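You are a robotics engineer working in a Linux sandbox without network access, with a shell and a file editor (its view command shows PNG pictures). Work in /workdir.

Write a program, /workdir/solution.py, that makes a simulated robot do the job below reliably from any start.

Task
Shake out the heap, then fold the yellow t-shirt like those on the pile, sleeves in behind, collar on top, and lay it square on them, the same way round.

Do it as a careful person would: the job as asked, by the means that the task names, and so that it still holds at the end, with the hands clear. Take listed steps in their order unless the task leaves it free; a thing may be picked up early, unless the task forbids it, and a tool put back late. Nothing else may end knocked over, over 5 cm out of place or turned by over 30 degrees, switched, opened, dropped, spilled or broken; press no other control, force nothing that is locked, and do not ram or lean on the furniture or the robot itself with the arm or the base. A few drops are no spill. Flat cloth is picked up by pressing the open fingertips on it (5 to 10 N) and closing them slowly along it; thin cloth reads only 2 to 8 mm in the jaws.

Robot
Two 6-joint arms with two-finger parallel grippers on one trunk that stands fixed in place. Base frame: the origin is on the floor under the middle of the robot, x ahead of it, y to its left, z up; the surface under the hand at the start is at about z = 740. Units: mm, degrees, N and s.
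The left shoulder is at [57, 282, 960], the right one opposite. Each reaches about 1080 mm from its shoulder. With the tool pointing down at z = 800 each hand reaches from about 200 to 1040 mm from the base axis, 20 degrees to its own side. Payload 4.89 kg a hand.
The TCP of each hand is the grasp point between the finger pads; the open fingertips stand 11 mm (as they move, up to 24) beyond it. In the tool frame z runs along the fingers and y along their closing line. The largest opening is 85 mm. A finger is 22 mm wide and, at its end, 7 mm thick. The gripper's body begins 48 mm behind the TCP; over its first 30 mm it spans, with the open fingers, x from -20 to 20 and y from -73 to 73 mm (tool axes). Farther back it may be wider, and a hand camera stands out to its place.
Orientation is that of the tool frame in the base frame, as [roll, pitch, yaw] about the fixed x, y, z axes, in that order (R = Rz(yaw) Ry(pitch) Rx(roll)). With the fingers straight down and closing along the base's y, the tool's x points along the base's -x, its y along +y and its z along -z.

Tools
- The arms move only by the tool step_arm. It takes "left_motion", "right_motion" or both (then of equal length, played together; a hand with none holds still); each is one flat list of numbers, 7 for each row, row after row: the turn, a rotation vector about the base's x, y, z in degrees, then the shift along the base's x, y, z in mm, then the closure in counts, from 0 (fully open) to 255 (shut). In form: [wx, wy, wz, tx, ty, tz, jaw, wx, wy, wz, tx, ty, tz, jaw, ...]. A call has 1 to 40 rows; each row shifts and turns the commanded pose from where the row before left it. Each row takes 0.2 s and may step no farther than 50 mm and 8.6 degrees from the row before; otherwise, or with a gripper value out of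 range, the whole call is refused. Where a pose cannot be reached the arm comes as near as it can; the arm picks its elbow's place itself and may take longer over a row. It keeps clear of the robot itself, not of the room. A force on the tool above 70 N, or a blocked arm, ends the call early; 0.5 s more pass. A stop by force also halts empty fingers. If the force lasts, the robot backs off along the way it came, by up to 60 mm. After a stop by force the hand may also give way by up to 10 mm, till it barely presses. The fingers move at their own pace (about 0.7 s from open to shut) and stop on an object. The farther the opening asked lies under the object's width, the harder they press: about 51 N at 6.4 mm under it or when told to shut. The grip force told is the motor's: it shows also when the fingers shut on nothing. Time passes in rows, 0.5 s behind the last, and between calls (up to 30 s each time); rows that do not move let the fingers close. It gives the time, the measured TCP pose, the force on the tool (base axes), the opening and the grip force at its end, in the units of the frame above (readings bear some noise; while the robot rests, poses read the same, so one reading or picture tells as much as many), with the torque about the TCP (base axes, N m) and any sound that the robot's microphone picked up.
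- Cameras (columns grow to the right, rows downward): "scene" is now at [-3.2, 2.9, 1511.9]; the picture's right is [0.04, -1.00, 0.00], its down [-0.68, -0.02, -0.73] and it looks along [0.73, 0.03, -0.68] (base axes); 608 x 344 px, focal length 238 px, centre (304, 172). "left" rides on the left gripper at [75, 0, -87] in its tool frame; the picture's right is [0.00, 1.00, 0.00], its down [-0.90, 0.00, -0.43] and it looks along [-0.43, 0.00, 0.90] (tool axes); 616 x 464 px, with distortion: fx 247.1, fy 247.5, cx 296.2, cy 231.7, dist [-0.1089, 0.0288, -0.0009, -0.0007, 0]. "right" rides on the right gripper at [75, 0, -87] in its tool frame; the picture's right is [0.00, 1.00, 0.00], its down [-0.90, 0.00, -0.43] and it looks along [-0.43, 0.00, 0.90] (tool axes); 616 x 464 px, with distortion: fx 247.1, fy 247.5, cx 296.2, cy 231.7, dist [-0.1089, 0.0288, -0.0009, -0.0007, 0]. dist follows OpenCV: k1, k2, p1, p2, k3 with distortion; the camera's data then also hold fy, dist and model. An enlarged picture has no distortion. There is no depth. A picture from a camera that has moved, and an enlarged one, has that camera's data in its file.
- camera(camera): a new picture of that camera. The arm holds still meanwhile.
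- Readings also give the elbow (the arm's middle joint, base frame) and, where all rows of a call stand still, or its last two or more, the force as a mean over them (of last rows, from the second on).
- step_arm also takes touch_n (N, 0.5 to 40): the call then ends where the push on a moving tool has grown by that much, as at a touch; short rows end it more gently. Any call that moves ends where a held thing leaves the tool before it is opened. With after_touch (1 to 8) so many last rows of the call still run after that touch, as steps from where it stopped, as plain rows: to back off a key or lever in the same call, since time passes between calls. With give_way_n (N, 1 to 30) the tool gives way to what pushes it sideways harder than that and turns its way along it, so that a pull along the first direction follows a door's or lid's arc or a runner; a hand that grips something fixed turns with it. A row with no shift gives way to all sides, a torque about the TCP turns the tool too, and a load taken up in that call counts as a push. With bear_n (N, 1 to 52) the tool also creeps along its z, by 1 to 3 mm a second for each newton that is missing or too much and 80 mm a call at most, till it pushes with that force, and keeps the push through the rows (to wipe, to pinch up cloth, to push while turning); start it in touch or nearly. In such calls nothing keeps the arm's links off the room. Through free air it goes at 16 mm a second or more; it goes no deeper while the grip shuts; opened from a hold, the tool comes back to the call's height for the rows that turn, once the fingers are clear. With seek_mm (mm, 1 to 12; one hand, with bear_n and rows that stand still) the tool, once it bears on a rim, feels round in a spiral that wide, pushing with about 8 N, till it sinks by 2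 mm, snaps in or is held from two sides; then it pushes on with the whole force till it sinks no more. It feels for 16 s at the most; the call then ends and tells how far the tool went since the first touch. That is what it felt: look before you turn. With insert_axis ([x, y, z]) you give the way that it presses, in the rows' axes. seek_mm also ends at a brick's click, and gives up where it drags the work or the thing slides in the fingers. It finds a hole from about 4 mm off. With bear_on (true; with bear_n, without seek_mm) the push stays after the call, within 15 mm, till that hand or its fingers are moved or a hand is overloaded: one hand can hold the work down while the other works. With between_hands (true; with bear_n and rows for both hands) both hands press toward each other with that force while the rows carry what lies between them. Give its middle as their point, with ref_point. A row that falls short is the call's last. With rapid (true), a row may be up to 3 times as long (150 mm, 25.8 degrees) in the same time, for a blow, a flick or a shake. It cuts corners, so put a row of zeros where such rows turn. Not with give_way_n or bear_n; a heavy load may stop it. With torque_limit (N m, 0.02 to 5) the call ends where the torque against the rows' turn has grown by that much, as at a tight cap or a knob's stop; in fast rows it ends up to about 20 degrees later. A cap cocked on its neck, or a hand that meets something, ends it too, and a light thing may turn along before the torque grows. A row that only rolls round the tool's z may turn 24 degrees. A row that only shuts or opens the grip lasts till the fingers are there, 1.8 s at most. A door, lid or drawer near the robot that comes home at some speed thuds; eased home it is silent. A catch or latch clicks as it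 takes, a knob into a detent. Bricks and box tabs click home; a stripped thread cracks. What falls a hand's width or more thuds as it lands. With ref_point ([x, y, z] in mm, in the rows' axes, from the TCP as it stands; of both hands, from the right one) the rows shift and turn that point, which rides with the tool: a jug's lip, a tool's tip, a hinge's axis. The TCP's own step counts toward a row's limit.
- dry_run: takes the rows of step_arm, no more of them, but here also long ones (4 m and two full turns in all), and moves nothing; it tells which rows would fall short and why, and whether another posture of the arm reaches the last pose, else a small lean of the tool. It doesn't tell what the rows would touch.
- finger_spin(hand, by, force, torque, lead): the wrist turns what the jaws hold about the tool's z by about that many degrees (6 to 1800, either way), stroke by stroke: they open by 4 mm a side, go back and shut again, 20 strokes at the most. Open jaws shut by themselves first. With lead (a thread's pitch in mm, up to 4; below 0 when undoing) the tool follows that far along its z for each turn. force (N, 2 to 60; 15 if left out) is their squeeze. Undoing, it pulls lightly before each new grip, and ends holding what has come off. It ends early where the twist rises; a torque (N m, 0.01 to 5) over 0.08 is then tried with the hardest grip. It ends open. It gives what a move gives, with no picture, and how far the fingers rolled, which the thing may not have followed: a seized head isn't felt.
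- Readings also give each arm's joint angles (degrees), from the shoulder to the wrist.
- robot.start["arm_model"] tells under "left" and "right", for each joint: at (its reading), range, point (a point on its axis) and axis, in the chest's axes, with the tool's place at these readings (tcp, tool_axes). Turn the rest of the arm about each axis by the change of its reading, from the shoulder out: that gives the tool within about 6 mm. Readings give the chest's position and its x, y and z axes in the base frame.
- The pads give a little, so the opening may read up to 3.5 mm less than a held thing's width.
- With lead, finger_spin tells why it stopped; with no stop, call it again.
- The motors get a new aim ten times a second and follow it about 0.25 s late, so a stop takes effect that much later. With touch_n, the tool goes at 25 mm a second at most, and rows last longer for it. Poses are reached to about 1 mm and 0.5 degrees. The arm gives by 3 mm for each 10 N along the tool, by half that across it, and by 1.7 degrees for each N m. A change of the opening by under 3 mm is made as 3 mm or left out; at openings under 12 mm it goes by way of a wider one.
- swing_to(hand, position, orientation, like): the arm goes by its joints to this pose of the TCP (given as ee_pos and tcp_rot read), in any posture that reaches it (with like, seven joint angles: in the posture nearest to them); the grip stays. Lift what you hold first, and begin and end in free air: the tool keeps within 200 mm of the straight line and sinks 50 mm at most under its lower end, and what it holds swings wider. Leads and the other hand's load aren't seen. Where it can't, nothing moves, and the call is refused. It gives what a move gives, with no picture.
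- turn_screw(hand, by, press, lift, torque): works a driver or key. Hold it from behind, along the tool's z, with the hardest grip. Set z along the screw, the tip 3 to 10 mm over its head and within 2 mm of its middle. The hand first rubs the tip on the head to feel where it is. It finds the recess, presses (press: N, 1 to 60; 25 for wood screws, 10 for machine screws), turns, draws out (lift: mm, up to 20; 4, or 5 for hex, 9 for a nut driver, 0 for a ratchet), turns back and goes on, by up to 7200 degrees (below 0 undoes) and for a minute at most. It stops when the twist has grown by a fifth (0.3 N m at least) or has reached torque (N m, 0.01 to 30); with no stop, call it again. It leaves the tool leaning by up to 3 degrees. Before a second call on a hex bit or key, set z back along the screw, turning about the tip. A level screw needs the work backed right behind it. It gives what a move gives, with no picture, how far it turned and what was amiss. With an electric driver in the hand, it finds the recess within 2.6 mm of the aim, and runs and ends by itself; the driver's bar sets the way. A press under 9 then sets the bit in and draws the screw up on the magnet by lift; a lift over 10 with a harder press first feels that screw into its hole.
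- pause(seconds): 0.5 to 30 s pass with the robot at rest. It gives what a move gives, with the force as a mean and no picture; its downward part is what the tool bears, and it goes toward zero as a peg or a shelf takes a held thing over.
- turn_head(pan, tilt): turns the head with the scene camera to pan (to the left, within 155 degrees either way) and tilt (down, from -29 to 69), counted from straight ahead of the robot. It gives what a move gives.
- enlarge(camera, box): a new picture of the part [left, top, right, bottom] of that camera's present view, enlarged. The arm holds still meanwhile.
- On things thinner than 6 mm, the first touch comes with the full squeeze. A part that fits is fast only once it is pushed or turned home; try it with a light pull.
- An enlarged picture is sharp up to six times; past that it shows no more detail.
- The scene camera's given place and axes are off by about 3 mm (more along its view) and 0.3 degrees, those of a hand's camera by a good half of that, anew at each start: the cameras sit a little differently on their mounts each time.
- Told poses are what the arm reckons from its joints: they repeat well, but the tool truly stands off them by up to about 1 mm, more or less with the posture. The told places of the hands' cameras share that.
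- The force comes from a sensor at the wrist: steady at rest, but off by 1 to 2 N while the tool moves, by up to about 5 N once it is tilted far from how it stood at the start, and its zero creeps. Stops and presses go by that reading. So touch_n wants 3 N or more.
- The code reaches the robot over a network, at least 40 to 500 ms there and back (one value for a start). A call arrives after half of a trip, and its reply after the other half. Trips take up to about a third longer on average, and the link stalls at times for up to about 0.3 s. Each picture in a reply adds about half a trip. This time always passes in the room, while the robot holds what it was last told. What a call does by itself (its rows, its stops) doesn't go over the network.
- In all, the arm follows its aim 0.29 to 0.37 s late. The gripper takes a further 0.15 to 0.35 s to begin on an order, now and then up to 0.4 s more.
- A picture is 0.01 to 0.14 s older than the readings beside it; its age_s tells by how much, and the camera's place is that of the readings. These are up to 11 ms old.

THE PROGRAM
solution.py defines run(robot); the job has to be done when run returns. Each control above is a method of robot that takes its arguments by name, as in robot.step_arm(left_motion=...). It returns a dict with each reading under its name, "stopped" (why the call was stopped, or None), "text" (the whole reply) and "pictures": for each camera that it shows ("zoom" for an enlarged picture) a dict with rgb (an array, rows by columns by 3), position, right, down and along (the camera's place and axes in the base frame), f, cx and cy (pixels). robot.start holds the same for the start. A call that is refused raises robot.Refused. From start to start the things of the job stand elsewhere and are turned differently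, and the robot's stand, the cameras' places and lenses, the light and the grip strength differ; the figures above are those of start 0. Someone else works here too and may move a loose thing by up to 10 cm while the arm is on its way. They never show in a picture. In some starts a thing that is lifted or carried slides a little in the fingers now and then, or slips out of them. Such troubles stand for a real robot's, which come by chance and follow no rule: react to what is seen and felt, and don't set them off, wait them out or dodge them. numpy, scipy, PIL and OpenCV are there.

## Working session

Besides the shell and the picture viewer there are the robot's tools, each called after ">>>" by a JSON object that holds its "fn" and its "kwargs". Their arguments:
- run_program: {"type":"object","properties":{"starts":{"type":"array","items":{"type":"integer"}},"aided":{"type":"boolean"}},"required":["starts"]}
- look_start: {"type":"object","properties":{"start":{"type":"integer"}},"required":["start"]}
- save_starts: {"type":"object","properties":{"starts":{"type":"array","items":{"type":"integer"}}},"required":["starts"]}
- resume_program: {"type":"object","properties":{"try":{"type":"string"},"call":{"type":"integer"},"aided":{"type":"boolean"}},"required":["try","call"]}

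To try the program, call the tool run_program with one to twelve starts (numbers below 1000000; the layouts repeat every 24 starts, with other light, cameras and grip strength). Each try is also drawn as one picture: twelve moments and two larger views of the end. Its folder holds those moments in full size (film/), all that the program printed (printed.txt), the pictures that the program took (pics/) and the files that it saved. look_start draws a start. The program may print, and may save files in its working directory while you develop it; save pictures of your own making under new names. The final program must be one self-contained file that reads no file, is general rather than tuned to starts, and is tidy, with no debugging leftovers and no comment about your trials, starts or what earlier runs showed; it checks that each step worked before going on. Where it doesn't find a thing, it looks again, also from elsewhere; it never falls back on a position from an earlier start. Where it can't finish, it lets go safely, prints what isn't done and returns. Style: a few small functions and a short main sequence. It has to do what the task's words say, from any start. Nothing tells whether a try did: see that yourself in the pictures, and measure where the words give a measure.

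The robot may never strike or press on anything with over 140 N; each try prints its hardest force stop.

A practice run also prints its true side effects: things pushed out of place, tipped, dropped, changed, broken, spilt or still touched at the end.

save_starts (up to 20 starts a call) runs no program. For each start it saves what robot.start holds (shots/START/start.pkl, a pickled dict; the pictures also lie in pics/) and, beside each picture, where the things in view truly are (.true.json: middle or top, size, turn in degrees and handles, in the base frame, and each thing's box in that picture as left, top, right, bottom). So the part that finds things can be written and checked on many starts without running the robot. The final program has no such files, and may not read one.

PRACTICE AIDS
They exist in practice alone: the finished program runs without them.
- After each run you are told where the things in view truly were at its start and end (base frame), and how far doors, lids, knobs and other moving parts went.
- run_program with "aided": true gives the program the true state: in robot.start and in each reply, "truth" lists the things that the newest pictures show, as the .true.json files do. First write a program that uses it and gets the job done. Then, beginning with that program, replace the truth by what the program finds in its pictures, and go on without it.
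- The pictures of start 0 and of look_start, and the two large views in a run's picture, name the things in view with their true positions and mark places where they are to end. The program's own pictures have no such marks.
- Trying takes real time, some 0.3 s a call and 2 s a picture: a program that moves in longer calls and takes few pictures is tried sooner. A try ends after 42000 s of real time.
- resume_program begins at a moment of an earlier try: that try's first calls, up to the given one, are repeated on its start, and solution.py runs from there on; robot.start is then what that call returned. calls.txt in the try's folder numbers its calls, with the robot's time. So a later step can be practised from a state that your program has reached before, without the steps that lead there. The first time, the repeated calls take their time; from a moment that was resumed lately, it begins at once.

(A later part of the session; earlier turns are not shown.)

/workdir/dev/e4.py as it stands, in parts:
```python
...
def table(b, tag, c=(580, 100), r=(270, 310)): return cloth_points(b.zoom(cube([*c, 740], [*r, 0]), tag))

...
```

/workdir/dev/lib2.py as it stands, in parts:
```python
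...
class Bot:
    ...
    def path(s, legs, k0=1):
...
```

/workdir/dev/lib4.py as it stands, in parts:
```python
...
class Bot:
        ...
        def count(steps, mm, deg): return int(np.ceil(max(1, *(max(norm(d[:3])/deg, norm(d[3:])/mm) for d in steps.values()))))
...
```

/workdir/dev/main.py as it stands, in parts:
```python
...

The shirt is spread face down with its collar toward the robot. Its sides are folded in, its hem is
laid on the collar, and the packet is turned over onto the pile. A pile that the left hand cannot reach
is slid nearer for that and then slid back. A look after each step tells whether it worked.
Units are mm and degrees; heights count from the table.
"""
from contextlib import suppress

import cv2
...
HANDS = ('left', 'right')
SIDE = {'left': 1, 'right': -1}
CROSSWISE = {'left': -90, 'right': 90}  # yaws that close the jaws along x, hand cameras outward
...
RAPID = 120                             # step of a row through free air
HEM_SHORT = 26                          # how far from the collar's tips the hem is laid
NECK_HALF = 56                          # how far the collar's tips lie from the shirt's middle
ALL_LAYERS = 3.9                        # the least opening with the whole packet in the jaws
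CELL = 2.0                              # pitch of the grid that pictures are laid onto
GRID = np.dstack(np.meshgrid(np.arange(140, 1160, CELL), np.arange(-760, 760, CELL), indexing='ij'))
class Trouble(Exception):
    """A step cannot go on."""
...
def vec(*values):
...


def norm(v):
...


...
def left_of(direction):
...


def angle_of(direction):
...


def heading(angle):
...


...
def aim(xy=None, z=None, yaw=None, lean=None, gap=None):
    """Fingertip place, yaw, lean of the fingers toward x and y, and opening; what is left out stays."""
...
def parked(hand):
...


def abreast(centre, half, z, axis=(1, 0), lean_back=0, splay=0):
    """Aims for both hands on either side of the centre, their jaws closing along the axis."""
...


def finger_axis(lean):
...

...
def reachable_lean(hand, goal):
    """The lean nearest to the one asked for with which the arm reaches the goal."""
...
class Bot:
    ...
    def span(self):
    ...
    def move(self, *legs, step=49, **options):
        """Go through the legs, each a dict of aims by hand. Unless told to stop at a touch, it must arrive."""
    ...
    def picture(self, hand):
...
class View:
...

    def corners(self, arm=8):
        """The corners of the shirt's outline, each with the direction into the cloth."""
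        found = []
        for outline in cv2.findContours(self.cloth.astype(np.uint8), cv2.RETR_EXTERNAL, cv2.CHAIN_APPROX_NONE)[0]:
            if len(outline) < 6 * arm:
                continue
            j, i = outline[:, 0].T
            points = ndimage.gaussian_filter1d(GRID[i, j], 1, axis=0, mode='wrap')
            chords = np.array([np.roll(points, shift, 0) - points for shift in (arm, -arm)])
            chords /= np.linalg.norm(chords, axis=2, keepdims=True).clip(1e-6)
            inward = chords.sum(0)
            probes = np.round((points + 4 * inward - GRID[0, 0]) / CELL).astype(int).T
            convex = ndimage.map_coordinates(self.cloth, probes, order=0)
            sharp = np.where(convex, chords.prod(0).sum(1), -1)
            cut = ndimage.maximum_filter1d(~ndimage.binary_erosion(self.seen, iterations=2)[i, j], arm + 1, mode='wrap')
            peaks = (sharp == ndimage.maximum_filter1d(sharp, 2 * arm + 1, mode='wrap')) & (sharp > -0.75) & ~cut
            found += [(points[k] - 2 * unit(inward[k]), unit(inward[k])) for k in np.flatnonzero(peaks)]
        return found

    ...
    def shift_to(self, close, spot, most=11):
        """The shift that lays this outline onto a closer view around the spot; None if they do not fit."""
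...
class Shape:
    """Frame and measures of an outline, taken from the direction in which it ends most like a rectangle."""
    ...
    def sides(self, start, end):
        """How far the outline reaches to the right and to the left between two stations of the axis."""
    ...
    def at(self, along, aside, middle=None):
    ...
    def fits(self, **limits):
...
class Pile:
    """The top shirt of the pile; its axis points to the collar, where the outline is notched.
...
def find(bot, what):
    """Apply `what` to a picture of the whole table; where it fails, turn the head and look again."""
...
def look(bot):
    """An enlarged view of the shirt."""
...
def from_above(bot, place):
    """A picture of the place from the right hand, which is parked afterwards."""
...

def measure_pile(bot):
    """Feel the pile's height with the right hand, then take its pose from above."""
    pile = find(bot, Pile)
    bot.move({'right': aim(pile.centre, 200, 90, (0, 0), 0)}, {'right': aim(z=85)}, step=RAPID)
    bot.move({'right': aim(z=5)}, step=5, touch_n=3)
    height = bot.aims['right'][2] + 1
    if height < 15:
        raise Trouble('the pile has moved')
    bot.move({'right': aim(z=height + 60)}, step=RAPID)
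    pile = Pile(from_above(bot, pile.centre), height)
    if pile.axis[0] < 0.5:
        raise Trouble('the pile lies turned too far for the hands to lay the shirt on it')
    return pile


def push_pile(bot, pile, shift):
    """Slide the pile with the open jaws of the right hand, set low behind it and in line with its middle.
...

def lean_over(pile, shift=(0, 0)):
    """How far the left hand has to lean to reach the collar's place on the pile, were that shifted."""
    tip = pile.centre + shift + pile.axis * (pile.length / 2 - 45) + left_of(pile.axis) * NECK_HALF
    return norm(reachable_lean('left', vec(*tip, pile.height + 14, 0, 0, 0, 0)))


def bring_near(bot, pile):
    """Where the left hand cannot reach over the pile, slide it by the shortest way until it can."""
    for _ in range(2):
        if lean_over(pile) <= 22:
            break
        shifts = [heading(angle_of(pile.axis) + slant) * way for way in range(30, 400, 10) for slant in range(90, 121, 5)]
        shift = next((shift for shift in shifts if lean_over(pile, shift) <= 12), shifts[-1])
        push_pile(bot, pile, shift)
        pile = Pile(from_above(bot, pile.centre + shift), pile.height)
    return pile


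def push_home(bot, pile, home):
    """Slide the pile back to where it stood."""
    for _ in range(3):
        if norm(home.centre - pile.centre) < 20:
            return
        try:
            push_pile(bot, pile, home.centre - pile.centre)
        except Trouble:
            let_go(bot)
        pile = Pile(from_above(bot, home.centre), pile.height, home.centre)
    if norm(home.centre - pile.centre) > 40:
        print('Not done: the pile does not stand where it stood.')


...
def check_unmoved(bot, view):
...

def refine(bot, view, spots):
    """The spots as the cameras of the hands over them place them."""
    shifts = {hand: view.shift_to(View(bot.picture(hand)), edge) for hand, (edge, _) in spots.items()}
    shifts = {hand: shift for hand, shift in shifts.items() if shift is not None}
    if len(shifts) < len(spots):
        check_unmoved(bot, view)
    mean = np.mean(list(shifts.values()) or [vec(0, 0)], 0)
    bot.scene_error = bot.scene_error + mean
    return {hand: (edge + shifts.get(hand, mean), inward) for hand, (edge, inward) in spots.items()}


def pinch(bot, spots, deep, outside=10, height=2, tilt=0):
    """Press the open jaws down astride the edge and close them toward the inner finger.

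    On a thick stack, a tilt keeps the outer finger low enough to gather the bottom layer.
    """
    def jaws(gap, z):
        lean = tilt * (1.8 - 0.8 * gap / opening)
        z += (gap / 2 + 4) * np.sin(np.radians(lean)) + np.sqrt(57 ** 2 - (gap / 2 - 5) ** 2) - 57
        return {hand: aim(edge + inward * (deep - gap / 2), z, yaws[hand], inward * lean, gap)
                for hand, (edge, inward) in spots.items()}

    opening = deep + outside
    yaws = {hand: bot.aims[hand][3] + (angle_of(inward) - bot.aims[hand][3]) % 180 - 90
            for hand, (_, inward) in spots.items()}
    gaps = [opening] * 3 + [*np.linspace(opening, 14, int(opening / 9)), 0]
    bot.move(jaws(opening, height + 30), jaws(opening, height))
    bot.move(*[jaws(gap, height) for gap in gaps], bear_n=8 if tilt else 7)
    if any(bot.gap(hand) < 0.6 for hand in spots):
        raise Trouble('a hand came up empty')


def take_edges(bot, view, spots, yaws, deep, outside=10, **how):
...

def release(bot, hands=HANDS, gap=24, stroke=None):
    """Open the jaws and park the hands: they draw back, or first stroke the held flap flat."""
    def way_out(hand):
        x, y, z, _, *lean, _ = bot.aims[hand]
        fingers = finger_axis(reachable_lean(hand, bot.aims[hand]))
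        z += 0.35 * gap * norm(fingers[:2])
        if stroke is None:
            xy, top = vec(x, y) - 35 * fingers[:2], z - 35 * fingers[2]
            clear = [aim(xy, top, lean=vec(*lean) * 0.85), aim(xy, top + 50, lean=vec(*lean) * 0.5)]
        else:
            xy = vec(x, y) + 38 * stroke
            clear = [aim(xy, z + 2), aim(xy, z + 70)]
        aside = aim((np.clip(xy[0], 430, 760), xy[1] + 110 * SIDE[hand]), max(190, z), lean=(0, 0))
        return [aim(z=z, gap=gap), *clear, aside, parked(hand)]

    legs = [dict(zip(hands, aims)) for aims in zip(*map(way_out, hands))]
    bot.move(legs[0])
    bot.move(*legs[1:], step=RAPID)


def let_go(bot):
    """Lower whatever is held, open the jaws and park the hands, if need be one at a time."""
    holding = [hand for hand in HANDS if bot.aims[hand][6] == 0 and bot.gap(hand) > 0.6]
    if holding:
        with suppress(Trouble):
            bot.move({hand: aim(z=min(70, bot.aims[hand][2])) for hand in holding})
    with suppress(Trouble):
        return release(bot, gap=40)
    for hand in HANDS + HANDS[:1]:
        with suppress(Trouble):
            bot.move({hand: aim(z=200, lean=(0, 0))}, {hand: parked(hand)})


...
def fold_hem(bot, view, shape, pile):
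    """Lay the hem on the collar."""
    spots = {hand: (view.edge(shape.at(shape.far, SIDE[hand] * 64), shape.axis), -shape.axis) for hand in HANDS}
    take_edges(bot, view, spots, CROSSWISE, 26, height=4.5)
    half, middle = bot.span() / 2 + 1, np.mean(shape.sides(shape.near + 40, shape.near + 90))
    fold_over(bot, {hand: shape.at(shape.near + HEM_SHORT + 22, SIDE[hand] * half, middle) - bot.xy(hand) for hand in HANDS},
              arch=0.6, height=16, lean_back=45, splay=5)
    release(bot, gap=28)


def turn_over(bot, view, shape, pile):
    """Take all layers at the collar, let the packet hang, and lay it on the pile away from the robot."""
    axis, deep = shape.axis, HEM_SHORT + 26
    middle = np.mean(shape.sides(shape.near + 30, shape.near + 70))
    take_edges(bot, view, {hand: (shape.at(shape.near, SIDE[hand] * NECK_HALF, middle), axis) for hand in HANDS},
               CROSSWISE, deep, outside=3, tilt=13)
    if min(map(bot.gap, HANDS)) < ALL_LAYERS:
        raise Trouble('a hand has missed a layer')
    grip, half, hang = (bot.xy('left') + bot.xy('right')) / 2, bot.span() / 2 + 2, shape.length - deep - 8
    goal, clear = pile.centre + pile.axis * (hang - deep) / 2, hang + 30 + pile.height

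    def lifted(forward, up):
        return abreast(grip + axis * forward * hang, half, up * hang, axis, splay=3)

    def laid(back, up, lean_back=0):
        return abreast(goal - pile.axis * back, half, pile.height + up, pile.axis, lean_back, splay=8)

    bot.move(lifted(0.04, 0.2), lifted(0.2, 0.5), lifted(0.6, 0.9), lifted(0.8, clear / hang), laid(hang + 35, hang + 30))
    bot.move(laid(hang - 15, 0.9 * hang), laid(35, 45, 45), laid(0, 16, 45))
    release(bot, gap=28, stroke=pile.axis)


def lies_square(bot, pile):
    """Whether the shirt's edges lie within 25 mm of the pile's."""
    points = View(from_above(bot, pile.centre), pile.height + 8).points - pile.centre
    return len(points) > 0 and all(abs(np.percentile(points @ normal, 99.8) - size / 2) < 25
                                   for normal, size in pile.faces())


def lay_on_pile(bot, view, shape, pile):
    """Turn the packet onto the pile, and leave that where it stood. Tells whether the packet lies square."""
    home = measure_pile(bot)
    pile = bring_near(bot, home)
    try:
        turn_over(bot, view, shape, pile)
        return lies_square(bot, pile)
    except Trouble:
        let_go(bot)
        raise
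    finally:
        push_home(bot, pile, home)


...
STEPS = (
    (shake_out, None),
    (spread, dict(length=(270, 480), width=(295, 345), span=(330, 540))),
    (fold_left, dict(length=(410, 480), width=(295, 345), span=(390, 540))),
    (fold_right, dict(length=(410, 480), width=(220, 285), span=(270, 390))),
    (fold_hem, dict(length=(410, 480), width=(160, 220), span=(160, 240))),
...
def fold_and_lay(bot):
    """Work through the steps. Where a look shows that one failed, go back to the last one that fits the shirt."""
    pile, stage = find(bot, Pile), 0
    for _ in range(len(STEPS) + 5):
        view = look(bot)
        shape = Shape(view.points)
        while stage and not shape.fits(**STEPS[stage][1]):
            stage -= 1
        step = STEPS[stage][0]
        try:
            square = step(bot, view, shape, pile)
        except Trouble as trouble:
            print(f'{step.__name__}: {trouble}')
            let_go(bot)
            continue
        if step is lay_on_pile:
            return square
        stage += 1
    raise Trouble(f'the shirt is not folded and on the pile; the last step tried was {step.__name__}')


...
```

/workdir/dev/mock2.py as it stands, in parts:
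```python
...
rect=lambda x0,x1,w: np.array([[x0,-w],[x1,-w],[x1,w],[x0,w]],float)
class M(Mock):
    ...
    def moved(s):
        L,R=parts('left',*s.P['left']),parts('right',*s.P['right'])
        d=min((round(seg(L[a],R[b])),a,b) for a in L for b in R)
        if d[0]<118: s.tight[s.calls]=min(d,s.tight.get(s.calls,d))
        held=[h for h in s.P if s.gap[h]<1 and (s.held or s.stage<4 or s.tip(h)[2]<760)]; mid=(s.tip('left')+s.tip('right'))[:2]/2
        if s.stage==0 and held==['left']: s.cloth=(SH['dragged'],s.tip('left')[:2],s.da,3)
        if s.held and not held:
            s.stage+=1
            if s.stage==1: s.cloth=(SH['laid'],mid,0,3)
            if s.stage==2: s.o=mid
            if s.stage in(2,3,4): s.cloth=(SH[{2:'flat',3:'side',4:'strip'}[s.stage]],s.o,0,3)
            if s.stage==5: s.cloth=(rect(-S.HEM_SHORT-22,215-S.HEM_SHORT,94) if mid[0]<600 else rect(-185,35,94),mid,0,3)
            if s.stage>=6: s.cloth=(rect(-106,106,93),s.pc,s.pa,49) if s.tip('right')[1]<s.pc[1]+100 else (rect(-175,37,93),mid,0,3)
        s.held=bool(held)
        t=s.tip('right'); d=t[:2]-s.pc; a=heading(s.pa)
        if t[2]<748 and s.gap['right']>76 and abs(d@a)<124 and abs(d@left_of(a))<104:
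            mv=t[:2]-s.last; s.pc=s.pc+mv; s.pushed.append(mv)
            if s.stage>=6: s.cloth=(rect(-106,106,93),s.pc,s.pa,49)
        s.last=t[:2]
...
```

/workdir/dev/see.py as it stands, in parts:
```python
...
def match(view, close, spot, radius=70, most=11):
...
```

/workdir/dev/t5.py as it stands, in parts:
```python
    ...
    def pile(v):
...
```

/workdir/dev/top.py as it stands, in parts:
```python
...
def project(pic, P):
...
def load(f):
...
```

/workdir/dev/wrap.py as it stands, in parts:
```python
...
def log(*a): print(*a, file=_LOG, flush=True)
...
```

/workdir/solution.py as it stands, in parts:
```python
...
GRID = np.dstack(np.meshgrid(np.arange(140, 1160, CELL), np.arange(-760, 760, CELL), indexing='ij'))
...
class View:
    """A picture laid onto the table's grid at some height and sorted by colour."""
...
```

View /workdir/dev/s.png

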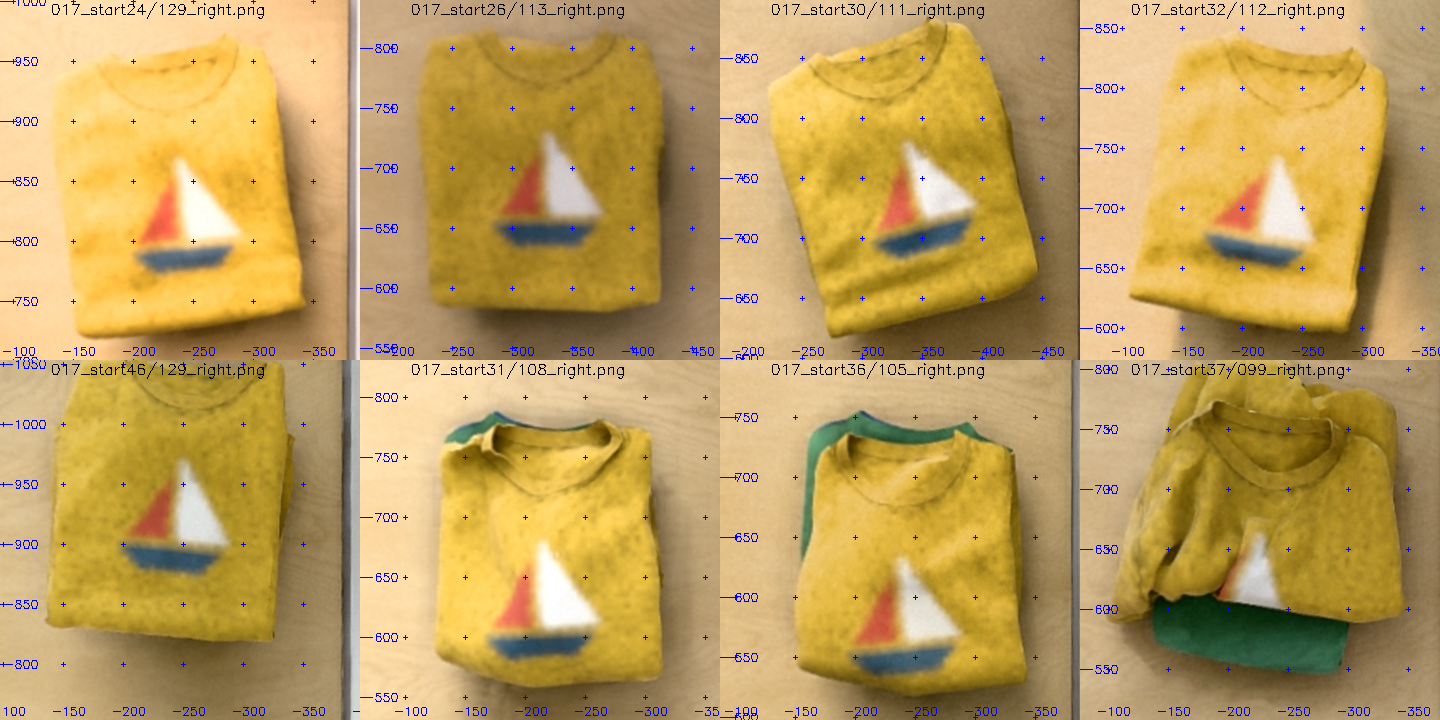

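```bash
cd /workdir; cat > dev/score.py <<'EOF'
import sys,re,glob,ast,numpy as np
# score.py TRY : true packet edges in the pile's frame, from the aided log
for d in sorted(glob.glob(f'runs/{sys.argv[1]}_start*'),key=lambda d:int(d.split('start')[1])):
    L=open(d+'/log.txt').read().split('\n'); T=[l for l in L if 'TRUTH from_above' in l]
    if not T: print(d,'-'); continue
    out=[]; pile=None
    for i,l in enumerate(L):
        if l.startswith('  PILE'): m=re.match(r'  PILE (\[.*\]) (.*)',l); pile=(np.array(ast.literal_eval(m[1]))[:2],float(m[2])+90)
        if 'TRUTH from_above' in l:
            g=lambda k: np.array(ast.literal_eval(re.search(k+r' (\[\[.*?\]\]|\[.*?\])',l)[1]),float)
            if g(' c')[2]>780 and pile:
                a=np.radians(pile[1]); R=np.array([[np.cos(a),-np.sin(a)],[np.sin(a),np.cos(a)]]); f=lambda p:((p[...,:2]-pile[0])@R).round().astype(int).tolist()
                print(d[-7:],'corners',sorted(f(g('corners'))),'N',f(g(' N')),g(' N')[2],'hem',f(g('ABCD'))[:2],'top',re.search(r'top (\S+)',l)[1]); break
EOF
python3 dev/score.py 017 | grep -E "t(24|26|30|32|46)"; for s in 24 26 30 32 46; do echo == $s; grep -B3 "   hang" runs/017_start$s/log.txt | sed -E 's/lean\[[^]]*\] //g; s/array//g; s/\.[0-9]{3,}//g' | cut -c1-250; grep -E "SHAPE" runs/017_start$s/log.txt | tail -1;  grep -E "TRUTH look" runs/017_start$s/log.txt | tail -1 | cut -c1-240; grep -E "^by_fold" runs/017_start$s/log.txt | tail -1 | cut -c1-250; done; echo == 33; tail -6 runs/017_start33/log.txt | head -2 | cut -c1-250; ls runs/017_start33/pics | grep png | tail -5; grep -h "by_collar" runs/017_start35/log.txt | tail -2 | cut -c1-330
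```

```text
start24 corners [[-110, 93], [-109, -93], [105, 93], [110, -83]] N [115, -5] 783.0 hem [[57, 36], [70, -41]] top 813.0
start26 corners [[-104, 77], [-95, -101], [115, 98], [121, -89]] N [122, -1] 765.0 hem [[73, 62], [78, -81]] top 815.0
start30 corners [[-111, 88], [-109, -87], [106, 89], [111, -89]] N [118, -9] 780.0 hem [[49, 46], [67, -54]] top 812.0
start32 corners [[-114, 86], [-107, -94], [97, 93], [109, -83]] N [111, -3] 783.0 hem [[57, 42], [66, -42]] top 817.0
start46 corners [[-108, -97], [-107, 92], [110, 88], [115, -83]] N [118, -8] 779.0 hem [[57, 63], [70, -49]] top 814.0
== 24
   edges {'left': (([606, 146]), ([-0,  0])), 'right': (([600,  15]), ([-0,  0]))} {'left': ([601, 147]), 'right': ([598,  15])}
pinch[3] t=133.1 w=2474 | l [594, 147, 4, -92, -8, 0, 44] d[-0.2, -0.2, 0.5] F[-0.3, 0.0, 4.0] gap 43.9 gf 0.9 | r [590, 15, 4, 88, -8, 0, 44] d[1.3, -0.0, 1.2] F[0.9, -0.3, 1.0] gap 44.4 gf 0.2
pinch[8] t=136.2 w=2630 | l [572, 148, 4, -92, -14, 1, 0] d[1.3, -0.1, 2.7] F[3.3, -0.9, 9.7] gap 7.2 gf 42.0 | r [568, 16, 4, 88, -14, 1, 0] d[1.6, 0.4, 2.1] F[3.3, 0.7, 10.4] gap 7.2 gf 35.0
   hang 197
   SHAPE ang -2.0 near 366 far 618 mid 105 length 251 width 191 span 186 fill 0.95
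  TRUTH look ABCD [[424, 117, 746], [409, 54, 747], [485, 146, 752], [467, 42, 750]] N [387, 83, 742] c [507, 85, 752] open 0.29 top 782.0 corners [[390, 5, 743], [596, -14, 756], [603, 172, 762], [401, 179, 748]]
by_fold[7] t=146.7 w=3150 | l [718, -110, 56, -82, 36, -1, 0] lean[35, -1] d[-0.0, 0.3, 0.5] F[-0.5, -0.5, 1.0] gap 7.2 gf 40.6 | r [738, -244, 56, 98, 34, 11, 0] lean[34, 11] d[-0.1, 0.3, 0.5] F[0.1, 3.1, 0.8] gap 6.8 gf 34.4
== 26
   edges {'left': (([617,  92]), ([-0,  0])), 'right': (([608, -38 ]), ([-0,  0]))} {'left': ([614,  93]), 'right': ([608, -38])}
pinch[3] t=129.3 w=2481 | l [609, 93, 1, -92, 0, 0, 38] d[1.2, 0.4, 4.6] F[-1.9, 0.7, 12.4] gap 38.9 gf 2.8 | r [603, -39, 1, 88, 0, 0, 38] d[0.3, 0.5, 3.6] F[-2.1, -1.0, 11.9] gap 38.9 gf 3.1
pinch[8] t=132.0 w=2616 | l [590, 94, 3, -92, 0, 0, 0] d[0.7, 0.4, 5.7] F[1.1, -2.1, 5.6] gap 3.7 gf 43.6 | r [584, -38, 3, 88, 0, 0, 0] d[1.1, 0.4, 4.8] F[2.4, -0.3, 8.2] gap 5.9 gf 30.1
   hang 208
   SHAPE ang -2.1 near 374 far 627 mid 48 length 253 width 190 span 185 fill 0.98
  TRUTH look ABCD [[425, 71, 746], [420, 2, 749], [476, 89, 754], [483, -11, 747]] N [389, 36, 742] c [511, 30, 752] open 0.28 top 776.0 corners [[395, -51, 747], [602, -67, 757], [611, 117, 765], [401, 121, 750]]
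by_fold[7] t=144.7 w=3179 | l [598, -254, 55, -90, 35, -6, 0] lean[35, -6] d[0.3, 0.2, 0.6] F[2.3, -1.0, 3.4] gap 3.3 gf 43.4 | r [598, -390, 55, 90, 35, 6, 0] lean[35, 6] d[0.1, -0.2, -0.2] F[1.5, 1.8, 0.8] gap 5.2 gf 28.1
== 30
   edges {'left': (([610,  71]), ([-0,  0])), 'right': (([602, -62]), ([-0,  0]))} {'left': ([610,  71]), 'right': ([601, -62])}
pinch[3] t=121.5 w=2471 | l [599, 72, 5, -92, -12, 0, 50] d[-0.0, -1.4, 0.5] F[0.5, 0.1, 0.6] gap 50.1 gf 0.3 | r [591, -62, 5, 88, -12, 0, 50] d[-0.4, -0.2, 0.1] F[-0.6, -0.7, 0.5] gap 49.5 gf 0.1
pinch[9] t=124.0 w=2586 | l [574, 72, 4, -92, -22, 1, 0] d[2.9, -0.4, 1.2] F[3.7, -1.0, 12.7] gap 7.5 gf 33.3 | r [566, -62, 4, 88, -22, 1, 0] d[2.6, 0.7, 1.7] F[2.7, 1.9, 12.4] gap 7.2 gf 31.4
   hang 201
   SHAPE ang -1.5 near 367 far 622 mid 24 length 255 width 189 span 184 fill 0.96
  TRUTH look ABCD [[421, 54, 746], [417, -22, 749], [482, 80, 751], [476, -37, 750]] N [385, 7, 742] c [508, 10, 751] open 0.29 top 777.0 corners [[387, -69, 750], [603, -83, 760], [613, 94, 753], [403, 100, 750]]
by_fold[7] t=134.9 w=3124 | l [650, -289, 56, -74, 45, 7, 0] lean[45, 7] d[0.4, -0.4, 0.3] F[0.6, -1.2, 1.2] gap 6.9 gf 30.1 | r [688, -421, 56, 106, 42, 18, 0] lean[42, 19] d[-0.1, -0.4, -0.5] F[1.0, 0.0, 0.7] gap 6.9 gf 29.4
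== 32
   edges {'left': (([612, 167]), ([-0,  0])), 'right': (([605,  47]), ([-0,  0]))} {'left': ([590, 168 ]), 'right': ([585,  48])}
pinch[3] t=125.0 w=2470 | l [583, 168, 4, -91, -8, 0, 44] d[0.3, -1.0, 1.2] F[-0.2, 0.8, 1.5] gap 43.9 gf 0.8 | r [578, 48, 4, 89, -8, 0, 44] d[-1.8, 0.0, 0.7] F[0.9, 0.3, 1.5] gap 44.5 gf 0.1
pinch[8] t=127.9 w=2617 | l [561, 169, 4, -91, -14, 0, 0] d[1.8, -0.2, 1.9] F[3.8, -0.8, 10.3] gap 6.8 gf 34.4 | r [556, 49, 4, 89, -14, 0, 0] d[1.3, 1.2, 2.7] F[3.7, 0.7, 10.4] gap 7.9 gf 18.4
   hang 195
   SHAPE ang -1.0 near 359 far 608 mid 118 length 249 width 191 span 186 fill 0.95
  TRUTH look ABCD [[414, 145, 747], [407, 78, 752], [476, 173, 750], [463, 67, 751]] N [381, 108, 745] c [499, 110, 752] open 0.28 top 780.0 corners [[381, 30, 744], [587, 12, 753], [600, 195, 759], [395, 205, 744]]
by_fold[6] t=138.7 w=3160 | l [654, -141, 55, -100, 19, -9, 0] lean[19, -9] d[1.3, -0.4, 0.3] F[-0.2, -0.3, 3.0] gap 6.8 gf 33.2 | r [632, -262, 55, 80, 21, 2, 0] lean[21, 3] d[0.2, 0.4, 0.3] F[0.6, 1.1, 1.7] gap 7.6 gf 17.3
== 46
   edges {'left': (([615, 162]), ([-0,  0])), 'right': (([609,  42]), ([-0,  0]))} {'left': ([615, 162]), 'right': ([609,  42])}
pinch[3] t=125.1 w=2439 | l [608, 163, 4, -92, -8, 0, 44] d[0.9, -0.5, 1.2] F[-1.0, 0.5, 1.7] gap 44.1 gf 0.2 | r [602, 43, 4, 88, -8, 0, 44] d[1.3, -0.3, 0.3] F[0.1, -0.1, 2.1] gap 44.4 gf 0.4
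pinch[8] t=128.2 w=2604 | l [586, 163, 4, -92, -14, 0, 0] d[1.5, -0.5, 2.6] F[0.9, 0.5, 11.2] gap 7.2 gf 38.8 | r [580, 43, 4, 88, -14, 0, 0] d[1.6, 0.4, 2.7] F[2.8, -0.8, 10.0] gap 7.2 gf 30.7
   hang 207
   SHAPE ang -1.9 near 369 far 623 mid 127 length 254 width 196 span 191 fill 0.97
  TRUTH look ABCD [[437, 150, 752], [426, 77, 750], [491, 171, 749], [482, 67, 747]] N [399, 99, 743] c [515, 107, 752] open 0.28 top 777.0 corners [[399, 24, 744], [602, 8, 761], [615, 193, 753], [402, 192, 749]]
by_fold[7] t=138.8 w=3100 | l [779, 44, 57, -103, 33, -13, 0] lean[33, -13] d[0.5, 0.1, -0.0] F[1.4, -2.4, 3.9] gap 6.4 gf 34.4 | r [752, -76, 57, 77, 35, -2, 0] lean[36, -1] d[-0.1, 0.2, 0.2] F[2.1, 1.4, 0.7] gap 6.7 gf 29.4
== 33
  TRUTH check_unmoved ABCD [[712, 266, 754], [735, -41, 747], [427, -143, 754], [425, 332, 752]] N [513, 92, 746] c [523, 98, 745] open 0.75 top 764.0 corners [[417, 343, 755], [426, -159, 752], [735, -41, 747], [712, 266, 754]]
pinch[3] t=41.4 w=1096 | l [725, 261, 1, -87, 0, 0, 32] lean[0, 0] d[0.9, 0.6, 0.9] F[-0.7, 0.6, 5.4] gap 32.0 gf 1.1 | r [736, -30, 1, 93, 0, 0, 32] lean[0, 1] d[1.0, 0.0, 0.5] F[-0.7, -0.8, 4.1] gap 32.8 gf 0.9
027_zoom.png
028_zoom.png
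030_left.png
031_right.png
032_zoom.png
```

```bash
cd /workdir; cat > dev/mk.py <<'EOF'
import sys, os; sys.path[:0]=['/workdir','/workdir/dev']; cwd=os.getcwd(); os.chdir('/tmp')
from solution import *
from top import load
os.chdir(cwd)
T=[]
for f in sys.argv[2:]:
    pic=load(f); v=View(pic); im=pic['rgb'][...,::-1].copy()
    edge=v.cloth&~ndimage.binary_erosion(v.cloth)
    for u,w in project(pic,np.c_[GRID[edge],np.full(edge.sum(),743)]).astype(int): cv2.circle(im,(int(u),int(w)),1,(255,0,0),-1)
    T.append(cv2.resize(im,(430,324)))
while len(T)%3: T.append(T[0]*0)
cv2.imwrite(sys.argv[1],np.vstack([np.hstack(T[i:i+3]) for i in range(0,len(T),3)]))
EOF
ls runs/017_start32/pics | grep png | tail -14 | tr '\n' ' '; L=$(ls runs/017_start32/pics/*_left.png | tail -1); python3 dev/mk.py dev/s.png $L runs/017_start33/pics/030_left.png runs/017_start33/pics/028_zoom.png; grep -B6 "   edges" runs/017_start32/log.txt | cut -c1-200; grep -E "^pinch" runs/017_start33/log.txt | tail -1 | cut -c1-250; grep -E "!!" runs/017_start35/log.txt | tail -1 | cut -c1-330
```

```text
078_zoom.png 079_zoom.png 081_zoom.png 087_right.png 091_left.png 092_right.png 093_zoom.png 094_left.png 095_right.png 100_zoom.png 102_zoom.png 105_zoom.png 107_zoom.png 112_right.png from_above[4] t=119.0 w=2402 | r [430, -470, 260, 0, 0, 0, 0] lean[0, 0] d[1.6, 0.9, 0.2] F[0.1, -0.1, 0.0] gap 0.0 gf 38.0
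   pile [ 724.4 -216.3] ang -10.3 214x177 h 41.1
hover[5] t=121.0 w=2407 | l [606, 168, 102, -91, 0, 0, 44] lean[0, 0] d[0.3, -0.5, -0.3] F[1.1, 0.1, 0.2] gap 43.9 gf 0.1 | r [600, 48, 101, 89, 0, 0, 44] lean[0, 0] d[0.7, -0.9, -0.8] F[0.5, -0.1, -0
   shift None
   shift None
  TRUTH check_unmoved ABCD [[414, 145, 747], [407, 78, 752], [476, 173, 750], [463, 67, 751]] N [381, 108, 745] c [499, 110, 752] open 0.28 top 780.0 corners [[381, 30, 744], [587, 12, 753], [600, 195
   edges {'left': (array([612.01856564, 167.78983617]), array([-0.99986011,  0.01672593])), 'right': (array([605.89955357,  47.87540772]), array([-0.99986011,  0.01672593]))} {'left': array([590.96891
pinch[7] t=43.5 w=1161 | l [709, 260, 2, -87, 0, 0, 0] lean[0, 0] d[1.1, 0.2, 0.8] F[1.6, 0.5, 4.6] gap 0.0 gf 36.3 | r [720, -31, 2, 93, 0, 0, 0] lean[0, 0] d[1.4, 0.4, 0.3] F[2.0, 0.2, 5.5] gap 1.5 gf 45.7
by_zigzag[8] t=117.5 w=2505 | l [818, -182, 60, -103, -46, 3, 0] lean[-6, -29] d[-9.0, 2.5, 6.2] F[0.2, -1.7, 0.2] gap 2.0 gf 18.5 | r [788, -307, 60, 77, -42, 18, 0] lean[-37, 19] d[-9.4, 2.1, 10.1] F[2.1, 2.5, 0.0] gap 2.3 gf 60.8  !! stopped in row 8 (right hand): the arm was blocked; the commanded pose is now the measured on
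```

View /workdir/dev/s.png

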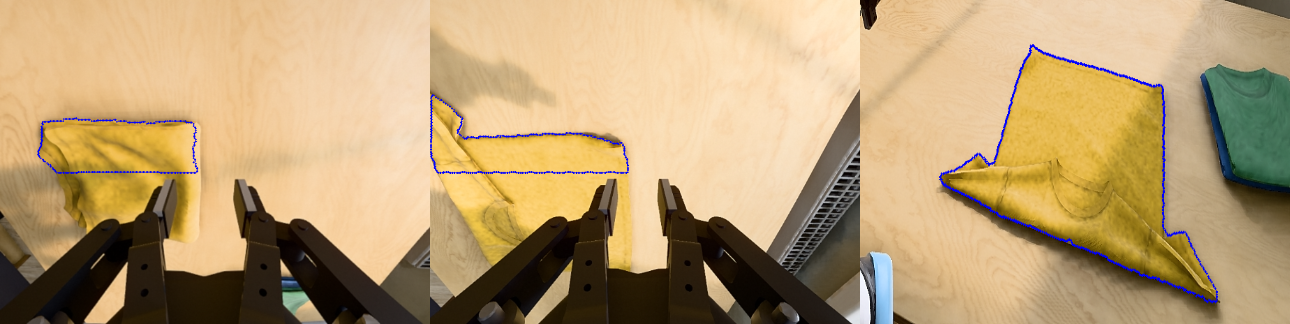

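```bash
cd /workdir; cp dev/main.py dev/main_v2.py; python3 - <<'EOF'
s=open('dev/main.py').read()
def rep(a,b):
    global s
    assert s.count(a)==1,(s.count(a),a); s=s.replace(a,b)
def between(a,b,new):
    global s
    i=s.index(a); j=s.index(b,i) if b else len(s); s=s[:i]+new+s[j:]
between('The shirt is spread face down','"""\nfrom contextlib','''The shirt is spread face down with its collar toward the robot. Its sides are folded in, its hem is
laid just short of the collar, and the packet is carried by its fold and turned over onto the pile.
A pile that the left hand cannot reach is slid nearer for that, and then slid back. A look after each
step tells whether it worked. Units are mm and degrees; heights count from the table.
''')
between('HEM_SHORT = 26','CELL = 2.0','''HEM_SHORT = 38                          # how far from the collar's tips the hem is laid
GRIP_HALF = 64                          # how far from its middle each hand holds the folded shirt
''')
between('def refine(','def pinch(','''def refine(bot, view, spots):
    """The spots as the cameras of the hands over them place them."""
    closes = {hand: View(bot.picture(hand)) for hand in spots}
    shifts = {hand: view.shift_to(closes[hand], edge) for hand, (edge, _) in spots.items()}
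    shifts = {hand: shift for hand, shift in shifts.items() if shift is not None}
    if len(shifts) < len(spots):
        check_unmoved(bot, view)
    mean = np.mean(list(shifts.values()) or [vec(0, 0)], 0)
    bot.scene_error = bot.scene_error + mean
    return {hand: (closes[hand].edge(edge + shifts.get(hand, mean), -inward), inward)
            for hand, (edge, inward) in spots.items()}


''')
between('def release(','def let_go(','''def release(bot, gap=24):
    """Open the jaws, draw them back along the fingers, and park the hands."""
    def way_out(hand):
        z, lean = bot.aims[hand][2], bot.aims[hand][4:6]
        fingers = finger_axis(reachable_lean(hand, bot.aims[hand]))
        z += 0.35 * gap * norm(fingers[:2])
        xy, top = bot.xy(hand) - 35 * fingers[:2], z - 35 * fingers[2]
        aside = aim((np.clip(xy[0], 430, 760), xy[1] + 110 * SIDE[hand]), max(190, z), lean=(0, 0))
        return [aim(z=z, gap=gap), aim(xy, top, lean=lean * 0.85), aim(xy, top + 50, lean=lean * 0.5), aside, parked(hand)]

    legs = [dict(zip(HANDS, aims)) for aims in zip(*map(way_out, HANDS))]
    bot.move(legs[0])
    bot.move(*legs[1:], step=RAPID)


''')
rep('''def measure_pile(bot):
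    """Feel the pile's height with the right hand, then take its pose from above."""
    pile = find(bot, Pile)
''','''def measure_pile(bot, pile):
    """Feel the pile's height with the right hand, then take its pose from above."""
''')
rep("home = measure_pile(bot)","home = measure_pile(bot, pile)")
between('def lean_over(','def push_home(','''def lean_over(pile, shift=(0, 0)):
    """How far the left hand has to lean to let the packet hang over the pile's far edge, were that shifted."""
    tip = pile.centre + shift + pile.axis * (pile.length / 2 + 22) + left_of(pile.axis) * GRIP_HALF
    return norm(reachable_lean('left', vec(*tip, pile.height + 200, 0, 0, 0, 0)))


def bring_near(bot, pile):
    """Where the left hand cannot reach over the pile, slide it by the shortest way until it can."""
    for _ in range(2):
        if lean_over(pile) <= 42:
            break
        shifts = [heading(angle_of(pile.axis) + slant) * way for way in range(30, 400, 10) for slant in range(90, 121, 5)]
        shift = next((shift for shift in shifts if lean_over(pile, shift) <= 32), shifts[-1])
        push_pile(bot, pile, shift)
        pile = Pile(from_above(bot, pile.centre + shift), pile.height)
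    return pile


''')
rep('"""Lay the hem on the collar."""','"""Lay the hem just short of the collar."""')
rep("shape.at(shape.far, SIDE[hand] * 64), shape.axis), -shape.axis) for hand in HANDS}","shape.at(shape.far, SIDE[hand] * GRIP_HALF), shape.axis), -shape.axis)\n             for hand in HANDS}")
between('def turn_over(','def lies_square(','''def turn_over(bot, view, shape, pile):
    """Take the packet by its fold, let it hang, and lay it on the pile toward the robot, collar first."""
    def lifted(back, up):
        return abreast(grip - axis * back * hang, half, up * hang, axis, splay=3)

    def laid(ahead, up, lean):
        return abreast(goal + pile.axis * ahead, half, pile.height + up, pile.axis, -lean, splay=6)

    axis, middle = shape.axis, np.mean(shape.sides(shape.far - 80, shape.far - 30))
    spots = {hand: (view.edge(shape.at(shape.far, SIDE[hand] * GRIP_HALF, middle), axis), -axis) for hand in HANDS}
    take_edges(bot, view, spots, CROSSWISE, 30, outside=14, height=3, tilt=8)
    if min(map(bot.gap, HANDS)) < 4:
        raise Trouble('a hand has missed the lower layers')
    grip, half = (bot.xy('left') + bot.xy('right')) / 2, bot.span() / 2 + 2
    hang = grip @ axis - shape.near - 4
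    goal = pile.centre - pile.axis * (hang / 2 - 8)
    bot.move(lifted(0.04, 0.2), lifted(0.2, 0.55), lifted(0.55, 0.9), lifted(0.7, 1 + (pile.height + 30) / hang),
             laid(hang + 20, hang + 30, 20))
    if min(map(bot.gap, HANDS)) < 0.6:
        raise Trouble('the packet has slipped from a hand')
    bot.move(laid(hang + 15, hang - 5, 20), laid(hang / 2 + 32, hang / 2 + 12, 25))
    bot.move(laid(45, 28, 35), laid(0, 14, 35), step=30)
    release(bot, gap=30)


''')
rep("""    pile, stage = find(bot, Pile), 0
    for _ in range(len(STEPS) + 5):
        view = look(bot)
        shape = Shape(view.points)
        while stage and not shape.fits(**STEPS[stage][1]):
            stage -= 1
        step = STEPS[stage][0]
""","""    stage = 0
    for _ in range(len(STEPS) + 6):
        pile, view = find(bot, Pile), look(bot)
        shape = Shape(view.points)
        while stage and not shape.fits(**STEPS[stage][1]):
            stage -= 1
        if STEPS[stage][0] is fold_left and view.shows_print():
            stage = 0
        step = STEPS[stage][0]
""")
rep('''    def corners(self, arm=8):''','''    def shows_print(self):
        """Whether the print on the shirt's front can be seen."""
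        return ndimage.binary_opening(self.cloth & ~self.yellow & ~self.wood, iterations=2).sum() * CELL ** 2 > 2000

    def corners(self, arm=8):''')
open('dev/main.py','w').write(s)
m=open('dev/mock2.py').read()
m=m.replace("s.cloth=(rect(-106,106,93),s.pc,s.pa,49) if s.tip('right')[1]<s.pc[1]+100 else (rect(-175,37,93),mid,0,3)","s.cloth=(rect(-112,112,93),s.pc,s.pa,49)")
open('dev/mock2.py','w').write(m)
EOF
cat dev/main.py dev/wrap.py > solution.py
cat > /tmp/chk.py <<'EOF'
import sys,os,glob,json; sys.path[:0]=['/workdir','/workdir/dev']; os.chdir('/tmp')
import solution as S, numpy as np
from top import load
from scipy import ndimage
os.chdir('/workdir'); R=[]; W=[]
area=lambda v: int(ndimage.binary_opening(v.cloth & ~v.yellow & ~v.wood, iterations=2).sum()*4)
for d in sorted(glob.glob('runs/01[267]_start*')):
    F=sorted(glob.glob(d+'/pics/*_zoom.png')); w=[]
    for f in F[3:11]:
        p=load(f); v=S.View(p)
        if len(v.points)>3000 and S.Shape(v.points).fits(**S.STEPS[2][1]): R.append(area(v))
        if p['f']<700 and p['rgb'].shape[1]>1.5*p['rgb'].shape[0]:
            try: q=S.Pile(p); w.append((round(q.width),round(q.centre[1])))
            except S.Trouble: w.append(None)
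    print(d[5:],w)
print('face down',len(R),max(R))
print('face up',[area(S.View(load(sorted(glob.glob(f'runs/017_start{s}/pics/*_right.png'))[-1]),50)) for s in (24,26,30,32,46)])
EOF
python3 /tmp/chk.py 2>&1 | cut -c1-150
```

```text
012_start27 [(178, -468), (178, -468), (155, -456), (179, -468), (178, -469), (178, -468), (178, -469)]
012_start29 [(178, -226), (177, -227), (178, -226), None, (177, -227), None]
012_start34 [(176, -568), (178, -567), (175, -568), (178, -567), (176, -569), (178, -567), (176, -568)]
012_start40 [(176, -232), (176, -232), (176, -232), None, (176, -232), None]
012_start44 [(177, -332), (177, -332), (177, -332), None, (178, -331), None]
012_start46 [(179, -233), (179, -233), (178, -234), None, (179, -233), None]
016_start27 [(178, -468), (178, -468), (162, -454), (178, -469), (176, -470), (178, -468), (178, -469)]
016_start31 [(178, -211), (176, -211), (178, -211), (177, -210), (178, -211), (176, -214)]
016_start34 [(176, -568), (178, -567), (175, -568), (178, -567), (176, -568), (176, -568), (176, -568)]
016_start36 [(179, -231), (178, -231), (178, -231), (179, -231), (178, -231), (177, -233)]
016_start44 [(177, -332), (178, -331), (178, -331), None, (177, -332), None]
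016_start46 [(179, -233), (178, -233), (179, -233), None, (179, -233), None]
017_start24 [(176, -244), (176, -244), (176, -244), (158, -246), (176, -244), (142, -247)]
017_start26 [(176, -304), (176, -304), (176, -304), (176, -306), (176, -304), (176, -306)]
017_start30 [(177, -331), (178, -331), (177, -331), (179, -330), (177, -331), (179, -330)]
017_start31 [(178, -211), (178, -210), (178, -211), (177, -209), (178, -211), (176, -214)]
017_start32 [(177, -213), (177, -213), (177, -213), (177, -215), (177, -213), (177, -213)]
017_start33 [(177, -227), (179, -227), (177, -225), (177, -226)]
017_start35 [(180, -230), (180, -230), (180, -230), (181, -230), (180, -230), (181, -230)]
017_start36 [(179, -231), (179, -231), (179, -231), (177, -234), (179, -231), (177, -232)]
017_start37 [(179, -231), (179, -232), (180, -230), (178, -233), (179, -231), (180, -231)]
017_start41 [(176, -288), (176, -288), (176, -288), (176, -288), (179, -286), (176, -288)]
017_start43 [(177, -346), (178, -346), (178, -346), (177, -346), (178, -346)]
017_start46 [(179, -233), (179, -233), (179, -232), None, (179, -233), None]
face down 46 0
face up [3108, 2568, 2852, 2832, 2824]
```

```bash
cd /workdir; (for g in "0 1 2 3 4 5 6 7 8 9 10 11" "12 13 14 15 16 17 18 19 20 21 22 23"; do python3 dev/mock2.py $g > /tmp/m_${g%% *}.txt 2>&1 & done; wait); cat /tmp/m_0.txt /tmp/m_12.txt | grep -vE "REACH call 3[789] |lies folded" | sed -E "s/'(fore|tool)', '(fore|tool)'//g" | cut -c1-170
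```

```text
0 t 112 calls 54 cpu 3 stage 6 tight {25: (115, )} push 0 off [0. 0.]
1 t 139 calls 68 cpu 3 stage 6 tight {} push 77 off [  0. -14.]
2 t 112 calls 54 cpu 3 stage 6 tight {} push 0 off [0. 0.]
3 t 139 calls 68 cpu 4 stage 6 tight {} push 126 off [ -0. -13.]
4 t 140 calls 68 cpu 4 stage 6 tight {} push 126 off [  0. -13.]
5 t 140 calls 68 cpu 3 stage 6 tight {25: (116, )} push 66 off [  2. -13.]
6 t 112 calls 54 cpu 3 stage 6 tight {} push 0 off [0. 0.]
7 t 113 calls 54 cpu 3 stage 6 tight {23: (117, ), 25: (113, )} push 0 off [0. 0.]
8 t 112 calls 54 cpu 3 stage 6 tight {23: (117, ), 25: (113, )} push 0 off [0. 0.]
9 t 112 calls 54 cpu 3 stage 6 tight {25: (117, )} push 0 off [0. 0.]
  REACH call 57 {'right': (6, array([ 440., -509.,  817.]), 633, {'j1': -49, 'sh': 5, 'el': 154, 'j5': 67, 'j6': -134})}
  REACH call 58 {'right': (0, array([ 440., -509.,  821.]), 631, {'j1': -49, 'sh': 4, 'el': 154, 'j5': 67, 'j6': -134})}
  REACH call 59 {'right': (0, array([ 427., -513.,  853.]), 615, {'j1': -49, 'sh': -7, 'el': 152, 'j5': 70, 'j6': -135})}
10 t 140 calls 68 cpu 4 stage 6 tight {} push 136 off [ -1. -13.]
11 t 113 calls 54 cpu 3 stage 6 tight {25: (115, )} push 0 off [0. 0.]
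12 t 113 calls 54 cpu 3 stage 6 tight {} push 0 off [0. 0.]
13 t 113 calls 54 cpu 3 stage 6 tight {25: (116, )} push 0 off [0. 0.]
14 t 139 calls 68 cpu 3 stage 6 tight {} push 56 off [  0. -13.]
15 t 140 calls 68 cpu 4 stage 6 tight {} push 106 off [ -2. -13.]
16 t 142 calls 68 cpu 4 stage 6 tight {} push 129 off [  0. -13.]
17 t 112 calls 54 cpu 3 stage 6 tight {} push 0 off [0. 0.]
18 t 142 calls 68 cpu 4 stage 6 tight {25: (115, )} push 136 off [ -1. -13.]
19 t 112 calls 54 cpu 3 stage 6 tight {} push 0 off [0. 0.]
20 t 142 calls 68 cpu 4 stage 6 tight {} push 197 off [  1. -13.]
21 t 138 calls 68 cpu 3 stage 6 tight {} push 69 off [  1. -12.]
22 t 144 calls 68 cpu 4 stage 6 tight {} push 227 off [ -2. -13.]
23 t 145 calls 68 cpu 4 stage 6 tight {} push 177 off [ -3. -13.]
```

```bash
cd /workdir; sed -i 's/\.sum() \* CELL \*\* 2 > 2000$/.sum() * CELL ** 2 > 1200/' dev/main.py; grep -c "> 1200" dev/main.py; cat dev/main.py dev/wrap.py > solution.py; python3 -m pyflakes dev/main.py 2>&1 | head
```

```text
1
python3.13: No module named pyflakes
```

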